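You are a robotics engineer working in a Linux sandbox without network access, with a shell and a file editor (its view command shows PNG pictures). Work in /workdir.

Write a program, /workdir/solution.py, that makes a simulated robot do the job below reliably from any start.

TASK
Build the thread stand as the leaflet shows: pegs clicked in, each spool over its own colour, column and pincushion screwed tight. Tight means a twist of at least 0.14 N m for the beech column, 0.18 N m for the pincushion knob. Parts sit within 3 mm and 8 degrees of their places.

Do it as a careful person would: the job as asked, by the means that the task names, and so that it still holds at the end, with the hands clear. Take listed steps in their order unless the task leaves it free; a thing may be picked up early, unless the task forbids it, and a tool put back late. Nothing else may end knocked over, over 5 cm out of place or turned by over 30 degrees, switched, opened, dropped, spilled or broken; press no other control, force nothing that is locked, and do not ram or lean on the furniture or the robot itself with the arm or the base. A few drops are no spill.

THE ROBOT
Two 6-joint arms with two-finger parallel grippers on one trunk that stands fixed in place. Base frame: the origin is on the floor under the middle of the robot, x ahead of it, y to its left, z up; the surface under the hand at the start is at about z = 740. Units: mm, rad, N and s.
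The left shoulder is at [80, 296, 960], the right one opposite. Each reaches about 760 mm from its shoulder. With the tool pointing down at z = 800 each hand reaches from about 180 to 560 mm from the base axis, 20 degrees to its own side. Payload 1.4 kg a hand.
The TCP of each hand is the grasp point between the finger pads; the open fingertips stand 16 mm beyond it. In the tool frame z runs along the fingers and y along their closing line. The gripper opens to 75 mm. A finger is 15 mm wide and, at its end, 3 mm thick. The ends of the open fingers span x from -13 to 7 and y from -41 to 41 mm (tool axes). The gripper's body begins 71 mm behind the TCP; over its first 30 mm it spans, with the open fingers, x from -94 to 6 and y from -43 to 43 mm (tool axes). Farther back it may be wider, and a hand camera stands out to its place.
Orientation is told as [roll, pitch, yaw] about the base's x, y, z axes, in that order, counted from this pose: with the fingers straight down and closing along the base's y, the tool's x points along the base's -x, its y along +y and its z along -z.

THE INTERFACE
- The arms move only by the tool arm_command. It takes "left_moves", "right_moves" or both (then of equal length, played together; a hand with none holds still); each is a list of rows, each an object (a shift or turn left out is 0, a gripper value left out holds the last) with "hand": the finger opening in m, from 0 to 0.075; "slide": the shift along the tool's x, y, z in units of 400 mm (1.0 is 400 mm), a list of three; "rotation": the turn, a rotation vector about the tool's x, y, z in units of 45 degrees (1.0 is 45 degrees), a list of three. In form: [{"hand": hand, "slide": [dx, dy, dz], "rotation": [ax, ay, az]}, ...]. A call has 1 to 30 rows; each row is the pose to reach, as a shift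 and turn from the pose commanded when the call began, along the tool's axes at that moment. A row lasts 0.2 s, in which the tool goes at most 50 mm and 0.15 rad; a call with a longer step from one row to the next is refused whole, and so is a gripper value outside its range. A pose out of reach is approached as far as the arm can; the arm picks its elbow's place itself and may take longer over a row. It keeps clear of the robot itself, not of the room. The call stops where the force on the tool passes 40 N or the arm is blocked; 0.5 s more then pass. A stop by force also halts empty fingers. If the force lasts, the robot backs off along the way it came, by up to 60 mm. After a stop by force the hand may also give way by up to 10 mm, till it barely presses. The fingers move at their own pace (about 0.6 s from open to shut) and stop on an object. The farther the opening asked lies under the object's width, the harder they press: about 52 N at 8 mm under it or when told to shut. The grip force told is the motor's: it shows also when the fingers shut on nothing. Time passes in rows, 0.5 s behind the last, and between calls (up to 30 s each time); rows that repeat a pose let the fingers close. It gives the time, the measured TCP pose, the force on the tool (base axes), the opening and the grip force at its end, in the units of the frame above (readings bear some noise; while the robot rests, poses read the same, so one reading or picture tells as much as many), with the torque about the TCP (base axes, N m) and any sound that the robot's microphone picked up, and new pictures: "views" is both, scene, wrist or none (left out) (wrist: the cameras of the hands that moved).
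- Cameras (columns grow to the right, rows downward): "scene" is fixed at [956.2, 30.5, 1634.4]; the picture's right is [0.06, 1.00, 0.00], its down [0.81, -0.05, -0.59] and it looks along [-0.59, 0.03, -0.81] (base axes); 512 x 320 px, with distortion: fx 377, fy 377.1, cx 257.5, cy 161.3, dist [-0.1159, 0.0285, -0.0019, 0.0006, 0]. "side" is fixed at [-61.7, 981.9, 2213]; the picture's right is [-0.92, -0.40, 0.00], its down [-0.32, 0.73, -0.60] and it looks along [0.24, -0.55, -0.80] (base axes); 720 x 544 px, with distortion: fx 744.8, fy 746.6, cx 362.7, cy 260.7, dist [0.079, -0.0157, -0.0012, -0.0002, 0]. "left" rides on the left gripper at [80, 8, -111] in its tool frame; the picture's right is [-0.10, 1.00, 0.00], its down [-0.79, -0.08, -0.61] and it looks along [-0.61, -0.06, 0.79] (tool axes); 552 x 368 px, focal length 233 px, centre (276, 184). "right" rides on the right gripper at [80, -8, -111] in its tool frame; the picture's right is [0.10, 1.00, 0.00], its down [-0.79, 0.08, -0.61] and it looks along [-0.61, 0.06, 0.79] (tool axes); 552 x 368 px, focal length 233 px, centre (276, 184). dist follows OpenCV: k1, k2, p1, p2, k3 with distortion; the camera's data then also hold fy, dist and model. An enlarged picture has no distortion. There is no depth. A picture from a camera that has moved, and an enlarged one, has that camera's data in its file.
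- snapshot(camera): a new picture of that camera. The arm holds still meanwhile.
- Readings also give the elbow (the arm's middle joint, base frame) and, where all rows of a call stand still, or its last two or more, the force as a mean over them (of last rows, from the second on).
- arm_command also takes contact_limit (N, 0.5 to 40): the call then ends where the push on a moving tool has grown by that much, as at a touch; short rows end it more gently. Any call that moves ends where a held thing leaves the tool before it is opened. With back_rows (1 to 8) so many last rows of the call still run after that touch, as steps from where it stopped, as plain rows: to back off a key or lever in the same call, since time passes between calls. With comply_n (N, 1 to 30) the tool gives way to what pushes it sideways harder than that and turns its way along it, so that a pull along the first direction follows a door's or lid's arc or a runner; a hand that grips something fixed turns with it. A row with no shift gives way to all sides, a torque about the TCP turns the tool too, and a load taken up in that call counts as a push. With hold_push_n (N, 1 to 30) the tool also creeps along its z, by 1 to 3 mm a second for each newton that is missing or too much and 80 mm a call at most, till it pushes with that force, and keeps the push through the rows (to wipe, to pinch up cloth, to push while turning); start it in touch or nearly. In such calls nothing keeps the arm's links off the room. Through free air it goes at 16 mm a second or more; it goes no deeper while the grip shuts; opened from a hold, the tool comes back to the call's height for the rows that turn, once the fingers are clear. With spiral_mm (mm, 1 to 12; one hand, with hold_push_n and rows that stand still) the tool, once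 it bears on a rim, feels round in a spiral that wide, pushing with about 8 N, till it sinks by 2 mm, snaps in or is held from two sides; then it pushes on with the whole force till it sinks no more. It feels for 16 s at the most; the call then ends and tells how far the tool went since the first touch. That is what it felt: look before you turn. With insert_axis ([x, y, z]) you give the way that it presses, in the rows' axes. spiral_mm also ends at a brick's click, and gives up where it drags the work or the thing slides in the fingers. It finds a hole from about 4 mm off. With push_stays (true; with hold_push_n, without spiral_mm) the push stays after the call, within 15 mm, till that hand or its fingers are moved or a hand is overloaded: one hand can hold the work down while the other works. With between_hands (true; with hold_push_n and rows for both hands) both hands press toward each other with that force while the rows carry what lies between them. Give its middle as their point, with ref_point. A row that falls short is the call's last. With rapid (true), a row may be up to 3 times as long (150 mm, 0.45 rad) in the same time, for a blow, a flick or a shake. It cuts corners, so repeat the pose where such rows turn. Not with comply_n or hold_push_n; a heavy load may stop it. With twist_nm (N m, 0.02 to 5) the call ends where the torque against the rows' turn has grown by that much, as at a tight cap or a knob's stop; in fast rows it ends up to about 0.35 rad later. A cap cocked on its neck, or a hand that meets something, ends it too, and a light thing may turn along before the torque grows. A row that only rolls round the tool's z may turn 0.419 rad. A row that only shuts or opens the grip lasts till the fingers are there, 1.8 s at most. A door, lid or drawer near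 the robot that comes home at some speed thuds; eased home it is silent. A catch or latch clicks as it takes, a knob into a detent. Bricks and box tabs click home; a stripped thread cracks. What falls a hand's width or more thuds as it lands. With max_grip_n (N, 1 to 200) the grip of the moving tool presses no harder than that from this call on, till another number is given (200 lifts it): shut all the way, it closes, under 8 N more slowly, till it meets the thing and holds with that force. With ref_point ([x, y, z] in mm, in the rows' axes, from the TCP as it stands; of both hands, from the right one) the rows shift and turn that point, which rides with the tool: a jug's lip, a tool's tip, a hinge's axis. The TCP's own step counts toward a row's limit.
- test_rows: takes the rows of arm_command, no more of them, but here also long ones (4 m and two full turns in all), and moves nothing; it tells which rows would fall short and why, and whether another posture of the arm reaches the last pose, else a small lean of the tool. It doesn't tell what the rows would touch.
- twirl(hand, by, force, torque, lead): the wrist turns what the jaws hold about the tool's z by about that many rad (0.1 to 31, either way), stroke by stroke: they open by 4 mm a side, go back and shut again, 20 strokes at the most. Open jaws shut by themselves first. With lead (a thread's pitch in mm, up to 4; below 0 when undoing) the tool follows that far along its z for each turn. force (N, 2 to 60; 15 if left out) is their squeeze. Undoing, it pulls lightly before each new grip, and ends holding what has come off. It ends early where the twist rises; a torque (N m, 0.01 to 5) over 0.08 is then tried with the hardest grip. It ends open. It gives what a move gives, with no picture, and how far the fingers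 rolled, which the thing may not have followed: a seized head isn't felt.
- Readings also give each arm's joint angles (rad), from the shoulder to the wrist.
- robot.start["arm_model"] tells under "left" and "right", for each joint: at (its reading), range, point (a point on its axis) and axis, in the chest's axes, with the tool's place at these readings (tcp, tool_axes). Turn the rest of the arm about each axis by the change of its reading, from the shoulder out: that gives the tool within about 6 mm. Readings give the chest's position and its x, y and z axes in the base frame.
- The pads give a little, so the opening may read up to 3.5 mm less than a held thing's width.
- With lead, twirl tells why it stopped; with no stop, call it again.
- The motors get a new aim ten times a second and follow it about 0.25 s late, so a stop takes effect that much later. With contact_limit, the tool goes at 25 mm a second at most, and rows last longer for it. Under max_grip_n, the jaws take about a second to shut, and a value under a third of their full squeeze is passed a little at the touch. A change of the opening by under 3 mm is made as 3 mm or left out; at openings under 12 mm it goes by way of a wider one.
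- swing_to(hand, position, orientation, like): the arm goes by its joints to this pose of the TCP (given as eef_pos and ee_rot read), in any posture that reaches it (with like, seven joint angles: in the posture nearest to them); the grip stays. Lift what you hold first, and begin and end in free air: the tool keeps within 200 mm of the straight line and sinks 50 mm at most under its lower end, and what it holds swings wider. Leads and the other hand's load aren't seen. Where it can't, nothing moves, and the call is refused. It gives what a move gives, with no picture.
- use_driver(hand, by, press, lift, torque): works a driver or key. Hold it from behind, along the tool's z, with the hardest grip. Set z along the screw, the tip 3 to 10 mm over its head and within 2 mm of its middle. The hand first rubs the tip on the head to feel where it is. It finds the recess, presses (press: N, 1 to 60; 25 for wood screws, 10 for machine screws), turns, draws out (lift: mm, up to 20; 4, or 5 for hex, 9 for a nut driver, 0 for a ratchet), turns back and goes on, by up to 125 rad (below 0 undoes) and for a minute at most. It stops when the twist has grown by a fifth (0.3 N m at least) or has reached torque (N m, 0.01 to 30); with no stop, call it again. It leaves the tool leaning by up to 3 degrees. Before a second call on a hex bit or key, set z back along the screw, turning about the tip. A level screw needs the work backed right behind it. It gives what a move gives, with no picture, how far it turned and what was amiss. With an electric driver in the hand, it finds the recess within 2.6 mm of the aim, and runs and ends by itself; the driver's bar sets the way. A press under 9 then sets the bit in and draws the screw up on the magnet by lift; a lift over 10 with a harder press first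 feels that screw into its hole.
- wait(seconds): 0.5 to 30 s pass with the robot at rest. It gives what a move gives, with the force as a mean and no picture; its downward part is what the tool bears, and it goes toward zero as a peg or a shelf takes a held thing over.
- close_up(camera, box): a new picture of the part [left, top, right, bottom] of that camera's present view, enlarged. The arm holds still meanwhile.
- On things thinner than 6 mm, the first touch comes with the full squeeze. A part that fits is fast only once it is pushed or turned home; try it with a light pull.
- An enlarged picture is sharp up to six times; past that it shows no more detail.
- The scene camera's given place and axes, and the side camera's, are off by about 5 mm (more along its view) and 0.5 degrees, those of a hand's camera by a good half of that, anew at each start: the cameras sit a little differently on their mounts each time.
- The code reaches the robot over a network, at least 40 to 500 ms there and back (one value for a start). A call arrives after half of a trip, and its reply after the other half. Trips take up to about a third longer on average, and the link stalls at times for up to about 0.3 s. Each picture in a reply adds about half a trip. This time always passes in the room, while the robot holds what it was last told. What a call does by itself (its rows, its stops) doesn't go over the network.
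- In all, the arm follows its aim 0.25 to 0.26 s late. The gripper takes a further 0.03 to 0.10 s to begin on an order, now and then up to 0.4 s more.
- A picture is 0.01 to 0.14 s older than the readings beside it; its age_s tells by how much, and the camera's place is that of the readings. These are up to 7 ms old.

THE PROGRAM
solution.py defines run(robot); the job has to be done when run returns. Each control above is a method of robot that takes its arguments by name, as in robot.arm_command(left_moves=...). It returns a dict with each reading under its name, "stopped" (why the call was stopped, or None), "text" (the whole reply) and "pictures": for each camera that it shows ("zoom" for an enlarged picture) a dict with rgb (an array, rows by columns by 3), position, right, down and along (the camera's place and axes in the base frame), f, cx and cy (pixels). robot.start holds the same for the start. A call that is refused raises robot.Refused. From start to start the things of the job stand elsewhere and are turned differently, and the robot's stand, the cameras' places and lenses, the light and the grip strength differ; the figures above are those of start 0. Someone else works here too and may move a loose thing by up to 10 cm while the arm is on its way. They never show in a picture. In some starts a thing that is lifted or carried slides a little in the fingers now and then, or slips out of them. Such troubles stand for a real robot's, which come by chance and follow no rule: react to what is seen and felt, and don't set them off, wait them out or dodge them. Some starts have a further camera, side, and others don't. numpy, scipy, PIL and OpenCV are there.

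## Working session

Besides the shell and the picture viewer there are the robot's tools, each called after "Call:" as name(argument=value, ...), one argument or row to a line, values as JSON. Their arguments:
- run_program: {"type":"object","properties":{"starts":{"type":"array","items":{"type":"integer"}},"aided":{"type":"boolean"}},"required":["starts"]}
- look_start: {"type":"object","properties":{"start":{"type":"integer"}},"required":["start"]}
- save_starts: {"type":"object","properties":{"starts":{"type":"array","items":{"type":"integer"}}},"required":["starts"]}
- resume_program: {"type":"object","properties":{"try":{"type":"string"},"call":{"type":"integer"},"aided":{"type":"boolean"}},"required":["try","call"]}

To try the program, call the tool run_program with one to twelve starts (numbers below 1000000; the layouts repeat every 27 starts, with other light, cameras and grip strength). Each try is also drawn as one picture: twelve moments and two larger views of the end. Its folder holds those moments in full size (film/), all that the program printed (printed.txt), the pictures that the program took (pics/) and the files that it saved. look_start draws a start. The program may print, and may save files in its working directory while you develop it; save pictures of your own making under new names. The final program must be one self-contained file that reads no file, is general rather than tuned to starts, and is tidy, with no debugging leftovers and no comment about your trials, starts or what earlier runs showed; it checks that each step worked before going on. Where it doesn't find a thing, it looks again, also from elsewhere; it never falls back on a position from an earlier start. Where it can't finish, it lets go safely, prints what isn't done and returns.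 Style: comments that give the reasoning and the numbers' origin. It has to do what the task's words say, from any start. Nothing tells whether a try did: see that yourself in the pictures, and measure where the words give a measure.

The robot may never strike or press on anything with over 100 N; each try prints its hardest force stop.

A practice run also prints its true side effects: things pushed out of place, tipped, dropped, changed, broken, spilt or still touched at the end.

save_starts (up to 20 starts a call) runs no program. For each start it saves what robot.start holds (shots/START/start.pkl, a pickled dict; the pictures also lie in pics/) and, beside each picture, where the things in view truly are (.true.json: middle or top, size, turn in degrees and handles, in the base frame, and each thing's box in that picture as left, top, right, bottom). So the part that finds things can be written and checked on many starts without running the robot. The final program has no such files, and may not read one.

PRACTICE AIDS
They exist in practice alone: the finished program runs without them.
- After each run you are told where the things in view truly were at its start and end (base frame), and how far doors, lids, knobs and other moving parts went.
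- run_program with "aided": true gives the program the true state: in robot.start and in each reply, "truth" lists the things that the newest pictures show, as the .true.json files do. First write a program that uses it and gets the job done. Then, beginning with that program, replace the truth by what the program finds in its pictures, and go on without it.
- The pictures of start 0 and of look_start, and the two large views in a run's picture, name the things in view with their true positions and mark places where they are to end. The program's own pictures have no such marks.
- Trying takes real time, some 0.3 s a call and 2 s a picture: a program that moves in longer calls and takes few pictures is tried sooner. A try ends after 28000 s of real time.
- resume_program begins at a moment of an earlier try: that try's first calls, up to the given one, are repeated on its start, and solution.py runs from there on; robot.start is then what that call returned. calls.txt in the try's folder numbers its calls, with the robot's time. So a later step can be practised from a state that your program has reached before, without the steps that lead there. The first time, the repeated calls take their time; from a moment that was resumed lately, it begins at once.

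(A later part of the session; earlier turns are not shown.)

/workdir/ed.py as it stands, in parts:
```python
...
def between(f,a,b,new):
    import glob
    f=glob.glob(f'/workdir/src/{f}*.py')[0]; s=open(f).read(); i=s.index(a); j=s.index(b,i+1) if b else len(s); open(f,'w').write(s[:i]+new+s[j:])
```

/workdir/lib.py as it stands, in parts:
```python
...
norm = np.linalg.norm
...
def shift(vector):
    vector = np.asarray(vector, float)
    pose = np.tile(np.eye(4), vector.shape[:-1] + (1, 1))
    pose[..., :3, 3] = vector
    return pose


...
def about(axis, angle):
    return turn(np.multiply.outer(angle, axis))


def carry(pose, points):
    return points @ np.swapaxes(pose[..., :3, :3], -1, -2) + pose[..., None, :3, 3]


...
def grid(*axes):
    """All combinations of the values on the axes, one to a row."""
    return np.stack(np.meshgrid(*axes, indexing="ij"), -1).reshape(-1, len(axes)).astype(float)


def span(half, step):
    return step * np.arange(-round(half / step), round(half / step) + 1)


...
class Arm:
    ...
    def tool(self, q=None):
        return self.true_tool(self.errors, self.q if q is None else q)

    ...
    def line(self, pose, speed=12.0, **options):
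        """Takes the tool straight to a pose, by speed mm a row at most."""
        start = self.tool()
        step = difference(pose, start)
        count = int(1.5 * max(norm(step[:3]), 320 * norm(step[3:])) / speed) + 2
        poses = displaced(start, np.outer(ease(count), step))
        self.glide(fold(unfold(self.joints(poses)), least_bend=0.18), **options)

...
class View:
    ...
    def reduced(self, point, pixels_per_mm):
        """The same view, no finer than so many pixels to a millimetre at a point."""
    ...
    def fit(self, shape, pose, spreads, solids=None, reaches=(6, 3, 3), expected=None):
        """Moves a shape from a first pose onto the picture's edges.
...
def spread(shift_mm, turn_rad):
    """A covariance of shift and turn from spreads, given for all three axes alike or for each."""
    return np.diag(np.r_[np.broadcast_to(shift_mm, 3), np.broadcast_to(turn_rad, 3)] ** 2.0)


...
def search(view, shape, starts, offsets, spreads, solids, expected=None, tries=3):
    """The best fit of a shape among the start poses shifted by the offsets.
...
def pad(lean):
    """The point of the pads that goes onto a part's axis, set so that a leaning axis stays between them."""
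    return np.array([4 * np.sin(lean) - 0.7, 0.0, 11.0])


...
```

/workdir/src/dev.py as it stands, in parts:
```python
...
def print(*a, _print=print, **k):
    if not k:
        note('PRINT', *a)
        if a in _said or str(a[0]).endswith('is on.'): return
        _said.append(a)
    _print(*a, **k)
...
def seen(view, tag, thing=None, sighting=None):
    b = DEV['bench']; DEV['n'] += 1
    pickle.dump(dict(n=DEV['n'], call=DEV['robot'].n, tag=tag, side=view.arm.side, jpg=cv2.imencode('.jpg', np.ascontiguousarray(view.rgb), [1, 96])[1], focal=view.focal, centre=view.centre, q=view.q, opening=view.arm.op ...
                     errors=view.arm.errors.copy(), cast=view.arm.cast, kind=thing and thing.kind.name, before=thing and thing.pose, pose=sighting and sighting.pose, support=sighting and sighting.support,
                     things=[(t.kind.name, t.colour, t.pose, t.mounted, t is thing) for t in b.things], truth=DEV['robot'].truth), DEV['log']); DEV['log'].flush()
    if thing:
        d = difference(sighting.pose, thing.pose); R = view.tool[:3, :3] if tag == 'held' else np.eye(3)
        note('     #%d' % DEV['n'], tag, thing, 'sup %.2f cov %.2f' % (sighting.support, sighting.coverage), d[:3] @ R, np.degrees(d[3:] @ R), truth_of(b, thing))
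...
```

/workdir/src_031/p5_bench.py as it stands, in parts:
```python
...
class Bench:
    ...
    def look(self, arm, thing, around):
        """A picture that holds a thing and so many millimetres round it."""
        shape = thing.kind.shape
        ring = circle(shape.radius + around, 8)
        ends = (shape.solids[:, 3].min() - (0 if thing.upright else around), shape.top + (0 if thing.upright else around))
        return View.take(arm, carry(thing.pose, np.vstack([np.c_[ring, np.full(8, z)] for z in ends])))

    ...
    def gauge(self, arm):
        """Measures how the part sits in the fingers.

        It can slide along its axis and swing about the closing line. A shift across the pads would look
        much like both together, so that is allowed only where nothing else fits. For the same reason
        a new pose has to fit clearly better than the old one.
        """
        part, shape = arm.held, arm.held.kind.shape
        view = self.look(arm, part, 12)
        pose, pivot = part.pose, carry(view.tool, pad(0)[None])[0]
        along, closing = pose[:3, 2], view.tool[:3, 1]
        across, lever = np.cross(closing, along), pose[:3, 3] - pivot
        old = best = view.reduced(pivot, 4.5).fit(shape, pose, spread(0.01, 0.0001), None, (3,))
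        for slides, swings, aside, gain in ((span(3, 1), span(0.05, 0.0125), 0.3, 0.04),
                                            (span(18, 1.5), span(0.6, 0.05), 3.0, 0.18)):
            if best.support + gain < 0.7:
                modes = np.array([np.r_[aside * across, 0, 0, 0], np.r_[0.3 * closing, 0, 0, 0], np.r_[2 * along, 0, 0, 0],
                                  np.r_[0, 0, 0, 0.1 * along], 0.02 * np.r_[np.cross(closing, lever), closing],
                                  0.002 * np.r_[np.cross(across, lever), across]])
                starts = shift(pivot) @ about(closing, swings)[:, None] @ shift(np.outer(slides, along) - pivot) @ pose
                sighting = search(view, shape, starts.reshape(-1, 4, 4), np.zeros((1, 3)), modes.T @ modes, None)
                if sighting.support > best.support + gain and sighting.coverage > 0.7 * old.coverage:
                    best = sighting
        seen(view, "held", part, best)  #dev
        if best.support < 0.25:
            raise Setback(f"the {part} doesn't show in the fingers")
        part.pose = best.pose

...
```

```bash
cd /workdir && cat src/p6_find.py src/p7_plan.py
```

```text
# ---------------------------------------------------------------------------------------- finding things

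def disc_hues(bench, view):
    """The colours round the five sockets of the base; None where one is hidden."""
    pose, stand = bench.base.pose, bench.stand
    eye, solids = carry(inv(pose), view.eye[None])[0], Shape.of(stand, pose).solids
    rings = np.c_[circle(18.5, 24), np.zeros(24)] + SOCKETS[:, None]
    return [view.hue(carry(pose, ring[~blocked(ring, eye, solids)]), bench.solids(*stand)) for ring in rings]


def orient(bench, view, sighting):
    """The base looks alike from five sides, but for its colours: turns a sighting to match them, if they show."""
    bench.base.pose = sighting.pose
    hues = disc_hues(bench, view)
    if bench.discs is None:
        if any(hue is None for hue in hues):
            return False
        distances = norm(np.array(hues)[:, None] - np.array(list(HUES.values())), axis=2)
        bench.discs = [list(HUES)[index] for index in linear_sum_assignment(distances ** 2)[1]]
    poses, mismatches = sighting.pose @ about(Z, np.arange(5) * 2 * np.pi / 5), []
    for bench.base.pose in poses:
        errors = [norm(hue - HUES[name]) for hue, name in zip(disc_hues(bench, view), bench.discs) if hue is not None]
        mismatches.append(np.mean(errors) if len(errors) > 1 else np.inf)
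    note("   orient", np.round(100 * np.array(mismatches)))  #dev
    bench.base.pose = sighting.pose = poses[np.argmin(mismatches)]
    return np.isfinite(min(mismatches))


def find_base(bench, arm):
    """Searches the base round where it was."""
    base, last, floor = bench.base, bench.base.pose, bench.floor
    bench.floor = max(floor, bench.top + 15)                  # the stand may be anywhere
    try:
        for aside, yaw in ((0, 0), (0, 0.8), (200, 0), (-200, 0), (0, -0.8)):
            base.pose = shift(aside * Y) @ last
            bench.face(arm, base.place, 400, yaw, 0.3)
            view = bench.look(arm, base, 150)
            sighting = bench.sight_base(view, 150)
            seen(view, "find", base, sighting)  #dev
            if bench.credible(view, BASE, sighting) and orient(bench, view, sighting) and bench.learn(view, base, sighting):
                last = base.pose
                return
        raise Missing("the base can't be found")
    finally:
        base.pose, bench.floor = last, floor


def calibrate(bench, arm):
    """Shows an arm's camera the base from five very different postures, which brings out the arm's errors."""
    find_base(bench, arm)
    if np.isinf(bench.leaflet):
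        bench.leaflet = bench.base.place[0] + 190          # it stands a hand's width or more behind the base
    for distance, yaw, lean in ((290, -1.1, 0), (290, 1.1, 0), (280, 0, -0.5), (300, 0, 0.55)):
        bench.face(arm, bench.base.place, distance, yaw, lean)
        bench.sight_fingers(arm)
        if not bench.spot_base(arm, 40):
            find_base(bench, arm)
    hues = disc_hues(bench, bench.look(arm, bench.base, 0))
    # Yellow is left out: how much blue it shows depends on the exposure.
    casts = [hue - HUES[name] for hue, name in zip(hues, bench.discs) if hue is not None and name != "yellow"]
    arm.cast = arm.cast + np.median(casts or [(0, 0)], axis=0)


def overview(bench, arm, x, y, yaw=0.0):
    """A picture of the table 150 mm round a place."""
    target = np.array([x, y, TRAY])
    bench.face(arm, target, 360, yaw, 0.25)
    view = View.take(arm, np.c_[circle(150, 8), np.zeros(8)] + target)
    seen(view, "survey")  #dev
    return view


def overviews(bench, arm, yaw=0.0):
    """Overlapping pictures of all that an arm can reach on its half of the table."""
    for x, y in ((430, 90), (590, 90), (590, 290), (590, 490), (430, 490), (430, 290), (280, 90), (280, 290), (280, 490)):
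        try:
            if x < bench.leaflet + 50:
                yield overview(bench, arm, x, y * arm.sign, yaw)
        except Setback as setback:
            print(setback)


def candidates(bench, views, kinds, tilt, least):
    """What may be loose parts of these kinds in the views, the likeliest first."""
    found, solids = [], bench.solids()
    for view in views:
        view.refresh()
        for kind in kinds:
            for sighting in sweep(view, kind, kind.attitudes([tilt]), solids, kind.count + 2):
                hue = view.band_hue(kind, sighting.pose, solids)
                # The leaflet's pictures look like parts, too.
                if sighting.quality > least and (kind is SPOOL or reddish(hue)) and sighting.pose[0, 3] < bench.leaflet + 80:
                    found.append((sighting.quality, Thing(kind, sighting.pose, colour_of(kind, hue))))
    return [thing for _, thing in sorted(found, key=lambda one: -one[0])]


def colour_of(kind, hue):
    return min(HUES, key=lambda name: norm(hue - HUES[name])) if kind is SPOOL and hue is not None else None


def welcome(bench, thing):
    """Whether a part that has been sighted is one of those still missing, in a place that is free."""
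    alike = [other for other in bench.things if other.kind is thing.kind and other.colour == thing.colour]
    missing = len(alike) < (bool(thing.colour) if thing.kind is SPOOL else thing.kind.count)
    axis = carry(thing.pose, np.outer((0.2, 0.5, 0.8), thing.kind.shape.top * Z))
    return missing and gap(axis, bench.solids()) > min(0.7 * thing.kind.shape.radius, 0.4 * thing.kind.width)


def survey(bench):
    """Calibrates both arms and notes all parts that stand upright. Each is looked at closely before it is taken."""
    views = []
    for arm in bench.arms[::-1]:
        calibrate(bench, arm)
        views.extend(overviews(bench, arm))
    # A peg is little more than two parallel lines, as a tray's rim or a chair's leg are; so it has to score higher.
    for thing in (candidates(bench, views, [PEG], 0.0, bench.CREDIBLE + 0.2)
                  + candidates(bench, views, [kind for kind in PARTS if kind is not PEG], 0.0, bench.CREDIBLE + 0.06)):
        thing.pose = shift(thing.place) @ about(Z, yaw_of(thing.pose))
        if welcome(bench, thing):
            bench.things.append(thing)
            note("found", thing, thing.place, truth_of(bench, thing))  #dev
    for kind in PARTS:
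        while sum(thing.kind is kind for thing in bench.things) < kind.count and gather(bench, views, kind, None):
            pass
    bench.floor = TRAY + 30                                # above the trays' rims and whatever else may lie about
    bench.surveyed = True


def confirm(bench, thing):
    """Takes close looks at a likely part, in whatever way it may stand, lean or lie. Two of them have to agree."""
    kind, arm, sighted = thing.kind, bench.nearest_arm(thing.place), False
    for yaw, lean in ((0.0, 0.15), (0.9, 0.4), (-0.9, 0.3)):
        middle = thing.middle
        try:
            bench.face(arm, middle, 220 + kind.shape.top / 2, yaw, lean)
        except Setback:
            continue
        if sighted and bench.spot(arm, thing, 8):
            return True
        view = View.take(arm, middle + (max(kind.shape.radius, kind.shape.top / 2) + 16) * grid(*[(-1, 1)] * 3))
        view, shape = view.suited(kind, thing.pose)
        starts = shift([*middle[:2], TRAY - 1]) @ kind.attitudes([0.0, 0.4, 0.8, np.pi / 2])
        sighting = search(view, shape, [thing.pose, *starts], grid(span(12, 1.5), span(12, 1.5), [0]),
                          spread((10, 10, 6), 0.2), bench.solids(), tries=8)
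        seen(view, "confirm", thing, sighting)  #dev
        if sighting.support > bench.CREDIBLE + 0.05 and bench.credible(view, kind, sighting):
            thing.colour = colour_of(kind, view.band_hue(kind, sighting.pose, bench.solids()))
            sighted = bench.learn(view, thing, sighting)
        elif yaw and not sighted:
            break
    return False


def gather(bench, views, kind, colour):
    """Takes a close look at what may be a missing part in the views. Tells whether one that is wanted is found."""
    for tilt in [0.0, np.pi / 2] + [0.55] * (kind is BOBBIN):        # a bobbin may lean on a tray's rim
        tried = []
        for thing in candidates(bench, views, [kind], tilt, bench.CREDIBLE - 0.1):
            if len(tried) < 3 and welcome(bench, thing) and all(norm(thing.middle - place) > 15 for place in tried):
                tried.append(thing.middle)
                if confirm(bench, thing) and welcome(bench, thing):
                    bench.things.append(thing)
                    note("hunted", thing, thing.place, np.degrees(tilt_of(thing.pose)), truth_of(bench, thing))  #dev
                    if colour in (None, thing.colour):
                        return True
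    return False


def hunt(bench, kind, colour, near=None):
    """Searches for a missing part: round a place if one is given, then everywhere, then from other sides."""
    def rounds():
        if near is not None:
            for yaw in (0.0, 1.0):
                yield [overview(bench, bench.nearest_arm(near), *near[:2], yaw)]
        for yaw in (0.0, 0.9):
            for arm in sorted(bench.arms, key=lambda arm: arm is not bench.working):
                yield list(overviews(bench, arm, yaw))

    if not any(gather(bench, views, kind, colour) for views in rounds()):
        raise Missing(f"no {Thing(kind, None, colour)} can be found")


# ---------------------------------------------------------------------------------------- choosing grips

YAWS = np.radians(np.arange(0, 360, 10))
LEANS = np.radians(np.arange(-80, 91, 10))
PICK_PLAY, RELEASE_PLAY = 16.0, 10.0      # the fingers open this much wider than the part


class Seat:
    """Where a part is to go: a place on the base, or on the part of another seat."""

    def __init__(self, kind, under, place, colour=None, yaw=0.0):
        self.kind, self.under, self.own, self.colour = kind, under, shift(place) @ about(Z, yaw), colour
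        self.part, self.done = None, False       # a part that is on it may still have to be pressed or screwed
        self.doubted = False                     # whether the part under it has had a second check

    def __str__(self):
        return str(Thing(self.kind, None, self.colour))

    @property
    def host(self):
        return self.under.part if isinstance(self.under, Seat) else self.under

    @property
    def pose(self):
        return self.host.pose @ self.own

    @property
    def skew(self):
        """How far its part is turned from the way it is to stand."""
        return self.kind.least_turn(yaw_of(inv(self.pose) @ self.part.pose))

    def takes(self, thing):
        return thing.kind is self.kind and thing.colour == self.colour and not thing.mounted


class Hold:
    """A way to hold a thing: with which arm, how the thing then sits in the tool's axes, and at what cost."""

    def __init__(self, cost, thing, arm, lean, grasp):
        self.cost, self.thing, self.arm, self.lean, self.grasp = cost, thing, arm, lean, grasp


def pad(lean):
    """The point of the pads that goes onto a part's axis, set so that a leaning axis stays between them."""
    return np.array([4 * np.sin(lean) - 0.7, 0.0, 11.0])


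def grips(kind, lean, yaws=YAWS):
    """The tool's poses round a part, in the part's axes. The fingertips' corners stay above its foot."""
    corners = carry(hand_turn(0.0, lean), grid((FINGER_FRONT[0], FINGER_BACK), [0], FINGER_Z[:1]) - pad(lean))
    return shift(max(kind.hold, 1 - corners[:, 2].min()) * Z) @ hand_turn(yaws, lean) @ shift(-pad(lean))


def flip(kind):
    return shift(kind.shape.top * Z) @ about(X, np.pi)


def lean_cost(lean):
    """A leaning hand needs more room, sees less and aims worse."""
    return (lean / 0.5) ** 2


def slant_cost(tools):
    """Half the cost of each pose's lean, as a part is taken at one pose and left at another."""
    return lean_cost(np.pi - tilt_of(tools)) / 2


def rate(bench, arm, tools, opening, solids, watch, rise):
    """The cost of working at each of these poses; infinite where the arm can't or the hand doesn't fit.

    Costs of up to about 4 each are laid on little room, on a blocked view of the points to watch, on
    joints near their limits, there or rise mm higher, on coming near the leaflet, and on fingers whose
    sloping side lies low enough to catch a tray's rim. Each mishap makes the poses like its own dearer.
    """
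    cost = np.full(len(tools), np.inf)
    margins = arm.margin(shift(np.outer((0, rise), Z))[:, None] @ tools) + [[0], [0.06]]
    able = margins.min(0) > 0
    if able.any():
        tools, q = tools[able], arm.joints(tools[able])
        room = bench.clearance(tools, hand_points(opening), solids, min(TRAY, watch[:, 2].min()))
        raking = np.maximum(tools[:, 2, 0], 0) * (carry(tools, pad(0)[None])[:, 0, 2] < RIM)
        hidden = np.array([blocked(watch, eye, solids + (0, 0, 2.5, 0, 0)).mean() for eye in (tools @ arm.lens)[:, :3, 3]])
        cost[able] = (np.where(room > 2, 4 * np.maximum(1 - room / 14, 0) ** 2, np.inf) + 4 * hidden
                      + 2 * (np.maximum(1 - margins[:, able] / 0.35, 0) ** 2).sum(0) + 0.1 * q[:, ROLL] ** 2
                      + bench.overhang(tools) / 30 + 6 * raking)
        for mishap in bench.mishaps:
            steps = difference(tools, mishap)
            cost[able] += 1.5 * np.exp(-((steps / (40, 40, np.inf, 0.4, 0.4, 0.4)) ** 2).sum(1))
    return cost


def rate_picks(bench, arm, thing, lean):
    """The grips on a loose thing at one lean, as the tool's poses in the thing's axes, and their costs."""
    kind, own = thing.kind, grips(thing.kind, lean, YAWS if thing.upright else np.r_[YAWS, YAWS + YAWS[1] / 2])
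    if kind.reversible and not thing.upright:
        own = np.concatenate([own, flip(kind) @ own])
    tools, rims = thing.pose @ own, carry(thing.pose, kind.shape.rims())
    cost = rate(bench, arm, tools, kind.width + PICK_PLAY, bench.solids(thing), rims[::4], kind.reach) + slant_cost(tools)
    able = np.isfinite(cost)
    if able.any():
        # The hand has to keep off the rest of the part. A fingertip may just touch the ground beside it.
        points = hand_points(kind.width + 8)
        sunk = np.maximum(rims[:, 2].min() - 1 - carry(tools[able], points)[..., 2].min(1), 0)
        cost[able] += np.where((gap(carry(own[able], points), kind.shape.solids) > 1.5) & (sunk < 2), 2 * sunk, np.inf)
    for closing in thing.failed:
        likeness = tools[:, :3, 1] @ closing
        cost += 4 * likeness ** 8 + 2 * likeness ** 9
    return own, cost


def rate_places(bench, arm, kind, grasp, pose):
    """The tool's poses that set a part, held as grasp says, on a seat at this pose, and their costs."""
    tools = pose @ about(Z, YAWS) @ inv(grasp)
    watch = carry(pose, np.c_[circle(kind.shape.radius + 3, 8), np.full(8, kind.lead + 1)])
    cost = rate(bench, arm, shift(kind.drop * Z) @ tools, kind.width + RELEASE_PLAY, bench.solids(arm.held), watch, kind.lead + 15)
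    return tools, cost + slant_cost(tools) + 2 * abs(kind.least_turn(YAWS))


def rate_rests(bench, arm, part, grasp, place, lying):
    """The tool's poses that stand or lay a part on a place, and their costs.

    To stand, it may be let go tilted by up to 0.77 of its tipping angle; it then drops onto its foot by
    itself. It lies best with its foot away from the shoulder, as a hand that leans outward can then take it.
    """
    kind, tools = part.kind, hand_turn(*grid(YAWS, LEANS).T)
    poses = tools @ grasp
    middles, lowest = poses[:, :3, 3] + kind.shape.top / 2 * poses[:, :3, 2], carry(poses, kind.shape.rims())[..., 2].min(1)
    tools = shift(place + Z - np.c_[middles[:, :2], lowest]) @ tools
    outward = (place - arm.mount[:3, 3]) * (1, 1, 0)
    cosines = poses[:, :3, 2] @ (-outward / norm(outward) if lying else Z)
    errors = np.arccos(np.clip(abs(cosines) if kind.reversible else cosines, -1, 1))
    able = abs(poses[:, 2, 2]) < 0.2 if lying else errors < 0.77 * np.arctan(2 * kind.shape.solids[0, 2] / kind.shape.top)
    cost = np.full(len(tools), np.inf)
    if able.any():
        cost[able] = rate(bench, arm, tools[able], kind.width + RELEASE_PLAY, bench.solids(part), place[None] + 5 * Z, 30)
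    return tools, cost + slant_cost(tools) + 4 * errors


def holds(bench, things):
    """All ways to hold one of these things, the cheapest first."""
    found = [Hold(0.0, thing, thing.host, None, thing.own) for thing in things if thing.host]
    for thing in () if found else things:
        for arm in bench.free_arms:
            for lean in LEANS:
                own, cost = rate_picks(bench, arm, thing, lean)
                if np.isfinite(cost.min()):
                    cost += 0.3 * (arm is not bench.working)
                    found.append(Hold(cost.min(), thing, arm, lean, upended(thing.kind, inv(own[cost.argmin()]))))
    return sorted(found, key=lambda hold: hold.cost)


def upended(kind, grasp):
    """A part that is alike at both ends has its foot at the end that points away from the hand."""
    return grasp @ flip(kind) if kind.reversible and grasp[2, 2] > 0 else grasp


def cheapest(options, rating):
    """The least sum of a hold's cost and of the costs that rating gives for it, and that hold."""
    best = (np.inf, None)
    for hold in options:
        if hold.cost < best[0]:
            best = min(best, (hold.cost + rating(hold)[1].min(), hold), key=lambda one: one[0])
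    return best


def transfers(bench, seats, options):
    """For each seat that can be filled: the least cost, the hold for it and the seat; the cheapest first."""
    found = [(*cheapest([hold for hold in options if seat.takes(hold.thing)],
                        lambda hold: rate_places(bench, hold.arm, seat.kind, hold.grasp, seat.pose)), seat)
             for seat in seats]
    return sorted((one for one in found if one[1]), key=lambda one: one[0])


def rate_grips(bench, arm, part, lean):
    """The tool's poses round a mounted part at one lean, and their costs."""
    tools, kind = shift(part.place) @ grips(part.kind, lean), part.kind
    return tools, rate(bench, arm, tools, kind.width + RELEASE_PLAY, bench.solids(part), part.place[None] + 200 * Z, kind.reach)


def best_grip(bench, part, angle=0.0):
    """How to grip a mounted part so that it can be turned by an angle: the arm, the lean and the hand's yaw."""
    ways = []
    for arm in bench.free_arms:
        for lean in LEANS:
            tools, cost = rate_grips(bench, arm, part, lean)
            turned = shift(part.place) @ grips(part.kind, lean, YAWS + angle)
            cost[(arm.margin(turned) < 0) | (abs(arm.joints(turned) - arm.joints(tools))[:, ROLL] > 2)] = np.inf
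            ways.append((cost.min() + lean_cost(lean) + 0.3 * (arm is not bench.working), arm, lean, YAWS[cost.argmin()]))
    cost, *way = min(ways, key=lambda way: way[0])
    if np.isinf(cost):
        raise Setback(f"no hand can grip the {part}")
    return way


def best_stroke(bench, part):
    """How to turn a mounted part clockwise: the arm, the lean, and the hand's first and last yaw."""
    best = (np.inf, None)
    for arm in bench.free_arms:
        for lean in sorted(LEANS, key=abs):
            if lean_cost(lean) > best[0]:
                break
            tools, costs = rate_grips(bench, arm, part, lean)
            able = costs < 5
            # A step from one yaw to the next is no step if the roll joint would have to go right round.
            roll = arm.joints(tools)[:, ROLL]
            steps = able & np.roll(able, 1) & (abs(roll - np.roll(roll, 1)) < 1)
            runs = [np.cumprod(np.roll(steps, -first - 1)[::-1]).sum() for first in range(len(YAWS))]
            first, angle = YAWS[np.argmax(runs)], min(max(runs) * YAWS[1], 3.0)
            spare = (max(runs) * YAWS[1] - angle) / 2
            if angle:
                cost = 4 / angle + lean_cost(lean) + 0.3 * (arm is not bench.working)
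                best = min(best, (cost, (arm, lean, first - spare, first - spare - angle)), key=lambda one: one[0])
    if best[1] is None:
        raise Setback(f"no hand can turn the {part}")
    return best[1]
```

```bash
cd /workdir && python3 vw.py 031_start39 192 193 196 201 245 223
```

```text
(368, 552, 3)
```

View /workdir/v/m.png

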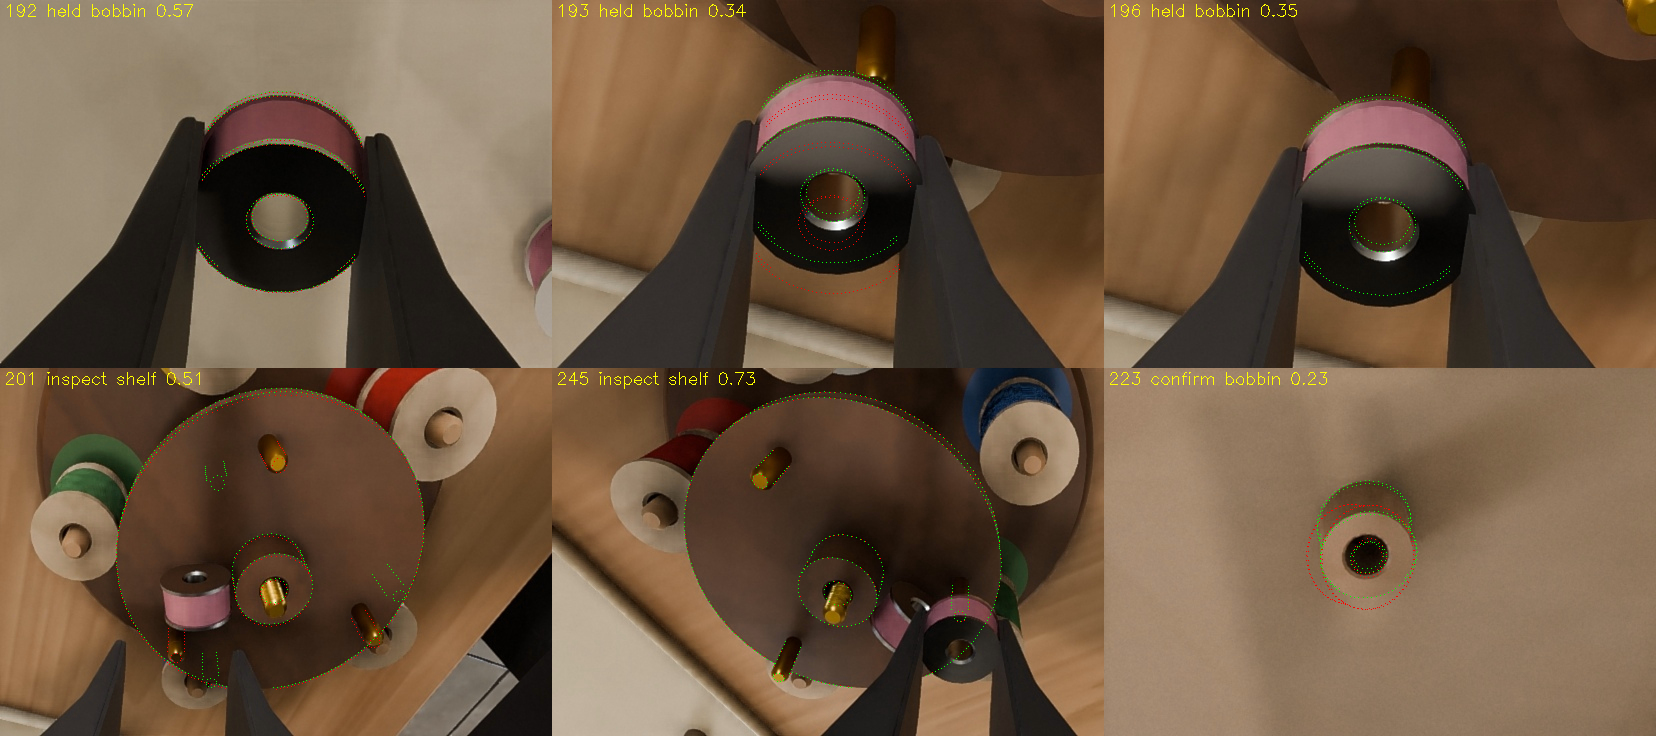

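```bash
cd /workdir && cat vw.py; cat > k3.py <<'EOF'
import sys, glob, re, numpy as np, collections
S = collections.defaultdict(list)
for d in sorted(glob.glob('runs/029_start*') + glob.glob('runs/03[01]_start*')):
    prev = ''
    for l in open(d + '/notes.txt'):
        m = re.match(r'\s*#(\d+) held (.*?) sup (\S+) cov (\S+) \[(.*?)\] \[(.*?)\] (.*)', l)
        if m:
            sh, rot = np.array(m[5].split(), float), np.array(m[6].split(), float)
            first = 'shut' in prev
            S[m[2].split()[-1]].append(float(m[3]))
            if float(m[3]) < 0.42 or (not first and (np.linalg.norm(sh) > 2.5 or abs(rot[1]) > 3)):
                print(d[5:], m[1], m[2], 'first' if first else '', m[3], m[4], sh, rot, m[7])
        prev = l
for k, v in S.items(): print(k, len(v), np.percentile(v, [0, 1, 5, 25, 50, 95]).round(2))
EOF
python3 k3.py
```

```text
"""vw.py RUN n n ... : draws logged views with the fitted model (green) and the expected one (red)"""
import sys,pickle
from off import *
KINDS={k.name:k for k in (BASE,*PARTS)}
def read(run):
    f=open(f'runs/{run}/views.pkl','rb'); start=pickle.load(f); L={}
    while True:
        try: l=pickle.load(f)
        except Exception: break
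        L[l['n']]=l; l['errors']=np.r_[l['errors'],np.zeros(27-len(l['errors']))]
    r=Rb(); r.start=start; return Bench(r),L
def restore(b,l):
    """the view and the bench's things as they were; returns view, thing"""
    a=b.arms[l['side']=='right']; a.q,a.opening,a.cast=l['q'],l['opening'],l['cast']; b.calibration.state[a.slots]=l['errors']
    b.things=[]; it=None
    for name,colour,pose,mounted,this in l['things']:
        t=Thing(KINDS[name],pose,colour)
        if name=='base': b.base=t
        if mounted: t.attach(b.base)
        b.things.append(t)
        if this: it=t
    return View(a,cv2.imdecode(l['jpg'],1),l['focal'],l['centre']),it
def picture(b,l,marks=True):
    v,t=restore(b,l); im=v.rgb[...,::-1].copy()
    if l['kind'] and marks:
        sh=Shape.of(b.stand,b.base.pose) if l['kind']=='base' else KINDS[l['kind']].shape
        if l['kind']!='base': draw(v,sh,l['before'],im,(0,0,255))
        draw(v,sh,l['pose'],im)
    cv2.putText(im,'%d %s %s %s'%(l['n'],l['tag'],l['kind'],l['support'] and round(l['support'],2)),(4,16),0,.55,(0,255,255),1)
    return im
if __name__=='__main__':
    ims=[]; marks='-r' not in sys.argv
    for a in sys.argv[1:]:
        if 'start' in a: b,L=read(a)
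        elif a[0]!='-': ims.append(picture(b,L[int(a)],marks))
    tile('v/m.png',min(3,len(ims)) if len(ims)!=4 else 2,ims); print(ims[0].shape)
029_start10 106 peg  0.78 0.46 [-1.6 -0.1  1.7] [ 0.  -3.6  0. ] T(369 -76 830 y-140 t6)
029_start10 132 blue spool  0.48 0.86 [1.6 0.  4.1] [-0.2  1.1 -1.5] T(403 -3 868 y168 t2)
029_start3 246 pincushion first 0.38 0.83 [0. 0. 0.] [-0. -0.  0.] 
029_start3 251 pincushion  0.38 0.83 [ 0. -0.  0.] [-0. -0.  0.] 
029_start8 101 peg  0.70 0.44 [-0.8 -0.1  3.1] [0.1 2.3 0.2] T(513 -13 814 y-125 t1)
031_start27 45 column first 0.37 0.73 [-0.6 -0.1  0.4] [-1.2 -1.1 -5.2] T(487 426 822 y-7 t0)
031_start27 46 column  0.49 0.70 [-2.8  0.1 -2.1] [ 0.  -3.4  0.1] T(448 78 853 y-21 t2)
031_start27 48 column  0.62 0.73 [3.7 0.4 2.5] [0.4 4.9 6.4] T(446 81 837 y-21 t4)
031_start28 140 peg  0.46 0.42 [ 3.8  0.  -1.3] [ 0.3  2.3 -0.3] T(486 100 829 y89 t3)
031_start28 146 peg  0.57 0.38 [-3.  -0.1  0.7] [ 0.1 -1.9 -0.1] T(483 103 811 y89 t3)
031_start30 109 peg  0.28 0.55 [-0.  0.  0.] [-0. -0.  0.] T(541 -42 813 y-158 t2)
031_start30 111 peg  0.35 0.55 [-0.2  0.   0.4] [ 0.2 -0.6  0.3] T(542 -41 817 y-158 t4)
031_start31 84 peg  0.34 0.67 [-1.3 -0.  19.3] [ 0.1 -3.6  2.1] T(392 384 893 y-86 t0)
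031_start31 85 peg  0.47 0.75 [2.5 0.2 4.5] [ 0.2  3.1 -1.9] T(372 58 819 y-145 t0)
031_start35 67 peg  0.69 0.50 [-1.3 -0.   0.9] [-0.8 -3.1 -0.9] T(580 -56 834 y-141 t3)
031_start35 100 peg  0.59 0.47 [ 1.7 -0.2 -3. ] [0.2 2.5 0.3] T(486 -127 825 y-120 t1)
031_start35 295 pincushion first 0.38 0.88 [-0.4  0.2  0. ] [ 0.5 -1.6  0.8] 
031_start39 193 bobbin  0.34 0.67 [0.4 0.  5.9] [-0.   1.8  0. ] T(345 25 887 y-7 t4)
031_start39 196 bobbin  0.35 0.66 [0. 0. 0.] [ 0. -0. -0.] T(344 24 882 y-7 t4)
031_start43 73 peg  0.41 0.47 [-0. -0. -0.] [-0.  0.  0.] T(472 137 832 y-129 t3)
031_start43 157 yellow spool first 0.41 0.84 [ 0.3 -0.2  0.1] [ 0.4 -0.1  1.3] T(291 -90 789 y-170 t1)
column 136 [0.37 0.46 0.54 0.61 0.65 0.73]
peg 656 [0.28 0.46 0.52 0.62 0.67 0.81]
spool 593 [0.41 0.5  0.55 0.62 0.66 0.74]
shelf 108 [0.57 0.57 0.59 0.66 0.7  0.77]
bobbin 398 [0.34 0.5  0.59 0.68 0.73 0.81]
pincushion 106 [0.38 0.38 0.47 0.56 0.62 0.71]
```

```bash
cd /workdir && python3 vw.py 029_start10 132 031_start27 45 031_start28 140 031_start30 109 029_start3 246 031_start43 73; grep -n -B3 -A10 "#109 " runs/031_start30/notes.txt | cut -c1-140; grep -A14 "#132 " runs/029_start10/notes.txt | cut -c1-140
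```

```text
(368, 552, 3)
206-     #107 held peg sup 0.64 cov 0.54 [ 0.1 -0.1 -0.2] [0.1 0.4 0.1] T(544 -44 833 y-158 t4)
207-     #108 base base sup 0.81 cov 0.41 [ 0.7  0.7 -0.1] [-0.1  0.  -0.1] T(498 3 760 y45 t0)
208-   line_up aside 2.3 tilt 0.5 height 24.6
209:     #109 held peg sup 0.28 cov 0.55 [-0.  0.  0.] [-0. -0.  0.] T(541 -42 813 y-158 t2)
210-     #110 base base sup 0.80 cov 0.51 [-0.6 -0.9  0.1] [-0.1  0.1  0.1] T(498 3 760 y45 t0)
211-   line_up aside 2.5 tilt 0.4 height 4.4
212-   aimed [ 0.6 -1.4] 61
213-     #111 held peg sup 0.35 cov 0.55 [-0.2  0.   0.4] [ 0.2 -0.6  0.3] T(542 -41 817 y-158 t4)
214-     #112 base base sup 0.80 cov 0.49 [ 0.5  0.6 -0.1] [-0.1  0.  -0. ] T(498 3 760 y45 t0)
215-   line_up aside 1.1 tilt 1.7 height 7.8
216-   aimed [ 0.2 -0.1] 1
217-   lowered [-1.  -1.4 -1.4] [-9.4  6.2  1.6]
218-   coaxed [-0.5 -3.6 -4.4] [-2.7  1.8  3.8]
219-     #113 base base sup 0.78 cov 0.57 [-0.8 -2.6  0.3] [-0.2 -0.1 -0.3] T(498 3 760 y45 t0)
     #132 held blue spool sup 0.48 cov 0.86 [1.6 0.  4.1] [-0.2  1.1 -1.5] T(403 -3 868 y168 t2)
     #133 base base sup 0.62 cov 0.57 [ 0.1  1.4 -0.3] [ 0.1 -0.   0.1] T(427 -64 760 y-12 t0)
     #134 inspect peg sup 0.47 cov 0.97 [ 0.1  0.4 -0.6] [-0.  -0.1 -7.3] T(402 -7 798 y-57 t0)
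   line_up aside 2.7 tilt 0.9 height 16.7
     #135 held blue spool sup 0.55 cov 0.86 [0. 0. 0.] [ 0. -0. -0.] T(401 -5 858 y169 t1)
     #136 base base sup 0.62 cov 0.61 [ 0.4 -0.5 -0.2] [ 0.1  0.  -0. ] T(427 -64 760 y-12 t0)
     #137 inspect peg sup 0.44 cov 0.77 [ 0.4  0.8 -1.5] [ 0.1 -0.1 -2. ] T(402 -7 798 y-57 t0)
   line_up aside 2.4 tilt 0.6 height 6.6
   aimed [-0.1 -0.1]
   lowered [-1.8 -0.6 -5.6] [-4.1 -3.2  1.7]
     #138 base base sup 0.62 cov 0.65 [-0.5 -0.3  0. ] [-0.  0. -0.] T(427 -64 760 y-12 t0)
   slid [-1.   0.9  5.2] [2.3 2.4 1.2]
     #139 base base sup 0.53 cov 0.69 [ 0.2 -0.1  0.2] [-0.  0. -0.] T(427 -64 760 y-12 t0)
     #140 inspect blue spool sup 0.34 cov 0.94 [-0.8  0.7  0.5] [ 0.2 -0.7 -1.3] T(401 -6 803 y168 t1)
   excess None
```

View /workdir/v/m.png

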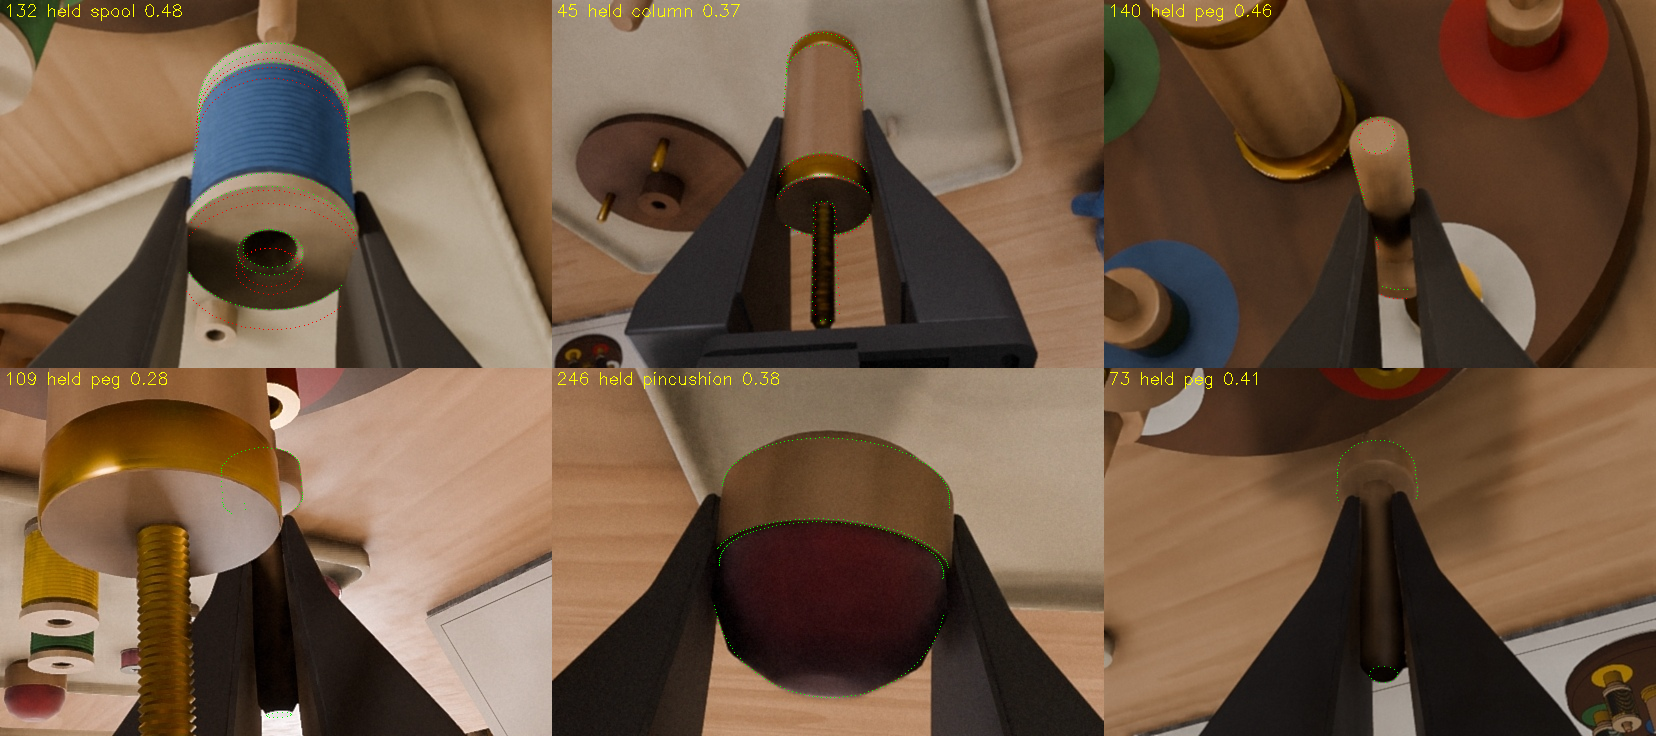

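```bash
cd /workdir && cat > e.py <<'EOF'
from ed import *
between('p5', '        It can slide along its axis and swing about the closing line.', '        seen(view, "held", part, best)', '''        It can swing about the closing line, and slide along its axis or across the pads. A slight shift across
        would look much like the other two together, so that is allowed only where nothing else fits. For
        the same reason a new pose has to fit clearly better than the old one.
        """
        part, shape = arm.held, arm.held.kind.shape
        view, solids = self.look(arm, part, 12), self.solids(part)
        pose, pivot = part.pose, carry(view.tool, pad(0)[None])[0]
        along, closing = pose[:3, 2], view.tool[:3, 1]
        across, lever = np.cross(closing, along), pose[:3, 3] - pivot
        old = best = view.reduced(pivot, 4.5).fit(shape, pose, spread(0.01, 0.0001), solids, (3,))
        for slide, aside, swings, gain in ((3, 0.3, span(0.05, 0.0125), 0.04), (18, 7, span(0.6, 0.05), 0.18)):
            if best.support + gain < 0.7:
                modes = np.array([np.r_[aside * across, 0, 0, 0], np.r_[0.3 * closing, 0, 0, 0], np.r_[2 * along, 0, 0, 0],
                                  np.r_[0, 0, 0, 0.1 * along], 0.02 * np.r_[np.cross(closing, lever), closing],
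                                  0.002 * np.r_[np.cross(across, lever), across]])
                sighting = search(view, shape, shift(pivot) @ about(closing, swings) @ shift(-pivot) @ pose,
                                  grid(span(slide, 1), span(aside, 1)) @ (along, across), modes.T @ modes, solids)
                if sighting.support > best.support + gain and sighting.coverage > 0.7 * old.coverage:
                    best = sighting
''')
EOF
cat ed.py; python3 e.py; sed -n '/def gauge/,/def learn/p' src/p5_bench.py; cat off.py | head -30
```

```text
def sub(f,a,b):
    import glob
    f=glob.glob(f'/workdir/src/{f}*.py')[0]; s=open(f).read(); assert s.count(a)==1,(f,a,s.count(a)); open(f,'w').write(s.replace(a,b))
def between(f,a,b,new):
    import glob
    f=glob.glob(f'/workdir/src/{f}*.py')[0]; s=open(f).read(); i=s.index(a); j=s.index(b,i+1) if b else len(s); open(f,'w').write(s[:i]+new+s[j:])
    def gauge(self, arm):
        """Measures how the part sits in the fingers.

        It can swing about the closing line, and slide along its axis or across the pads. A slight shift across
        would look much like the other two together, so that is allowed only where nothing else fits. For
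        the same reason a new pose has to fit clearly better than the old one.
        """
        part, shape = arm.held, arm.held.kind.shape
        view, solids = self.look(arm, part, 12), self.solids(part)
        pose, pivot = part.pose, carry(view.tool, pad(0)[None])[0]
        along, closing = pose[:3, 2], view.tool[:3, 1]
        across, lever = np.cross(closing, along), pose[:3, 3] - pivot
        old = best = view.reduced(pivot, 4.5).fit(shape, pose, spread(0.01, 0.0001), solids, (3,))
        for slide, aside, swings, gain in ((3, 0.3, span(0.05, 0.0125), 0.04), (18, 7, span(0.6, 0.05), 0.18)):
            if best.support + gain < 0.7:
                modes = np.array([np.r_[aside * across, 0, 0, 0], np.r_[0.3 * closing, 0, 0, 0], np.r_[2 * along, 0, 0, 0],
                                  np.r_[0, 0, 0, 0.1 * along], 0.02 * np.r_[np.cross(closing, lever), closing],
                                  0.002 * np.r_[np.cross(across, lever), across]])
                sighting = search(view, shape, shift(pivot) @ about(closing, swings) @ shift(-pivot) @ pose,
                                  grid(span(slide, 1), span(aside, 1)) @ (along, across), modes.T @ modes, solids)
                if sighting.support > best.support + gain and sighting.coverage > 0.7 * old.coverage:
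                    best = sighting
        seen(view, "held", part, best)  #dev
        if best.support < 0.25:
            raise Setback(f"the {part} doesn't show in the fingers")
        part.pose = best.pose

    def learn(self, view, thing, sighting):
from lib import *
import lib,pickle,time,json,glob
from tile import tile
np.set_printoptions(linewidth=200,suppress=True,precision=2)
class Rb: Refused=Exception
def load(run,state=True):
    D=pickle.load(open(f'runs/{run}/log.pkl','rb')); r=Rb(); r.start=D['start']; b=Bench(r)
    if state and 'state' in D and 'slack' in D['log'][0]:
        drop=[*range(6,12),*range(33,39)]; D['state']=np.delete(D['state'],drop); D['cov']=np.delete(np.delete(D['cov'],drop,0),drop,1)
    if state and 'state' in D: b.calibration.state=D['state'].copy(); b.calibration.covariance=D['cov'].copy()
    return D,b
def view(b,l,own=False):
    a=b.arms[l['side']=='right']; a.q,a.opening=l['q'],l['opening']
    if own: b.calibration.state[a.slots]=l['errors'] if len(l['errors'])==21 else np.delete(l['errors'],range(6,12))
    return View(a,l['rgb'],l['focal'],l['centre'])
def draw(v,shape,pose,im=None,col=(0,255,0),S=1,solids=None):
    if im is None: im=cv2.resize(v.rgb[...,::-1],None,fx=S,fy=S,interpolation=cv2.INTER_CUBIC).copy()
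    pts,_=v.outline(shape,pose,4/S); pts=carry(pose,pts); pts=pts[v.shows(pts,solids)] if len(pts) else pts
    for u in v.project(pts): cv2.circle(im,tuple(np.round((u+.5)*S-.5).astype(int)),0,col,-1)
    return im
```

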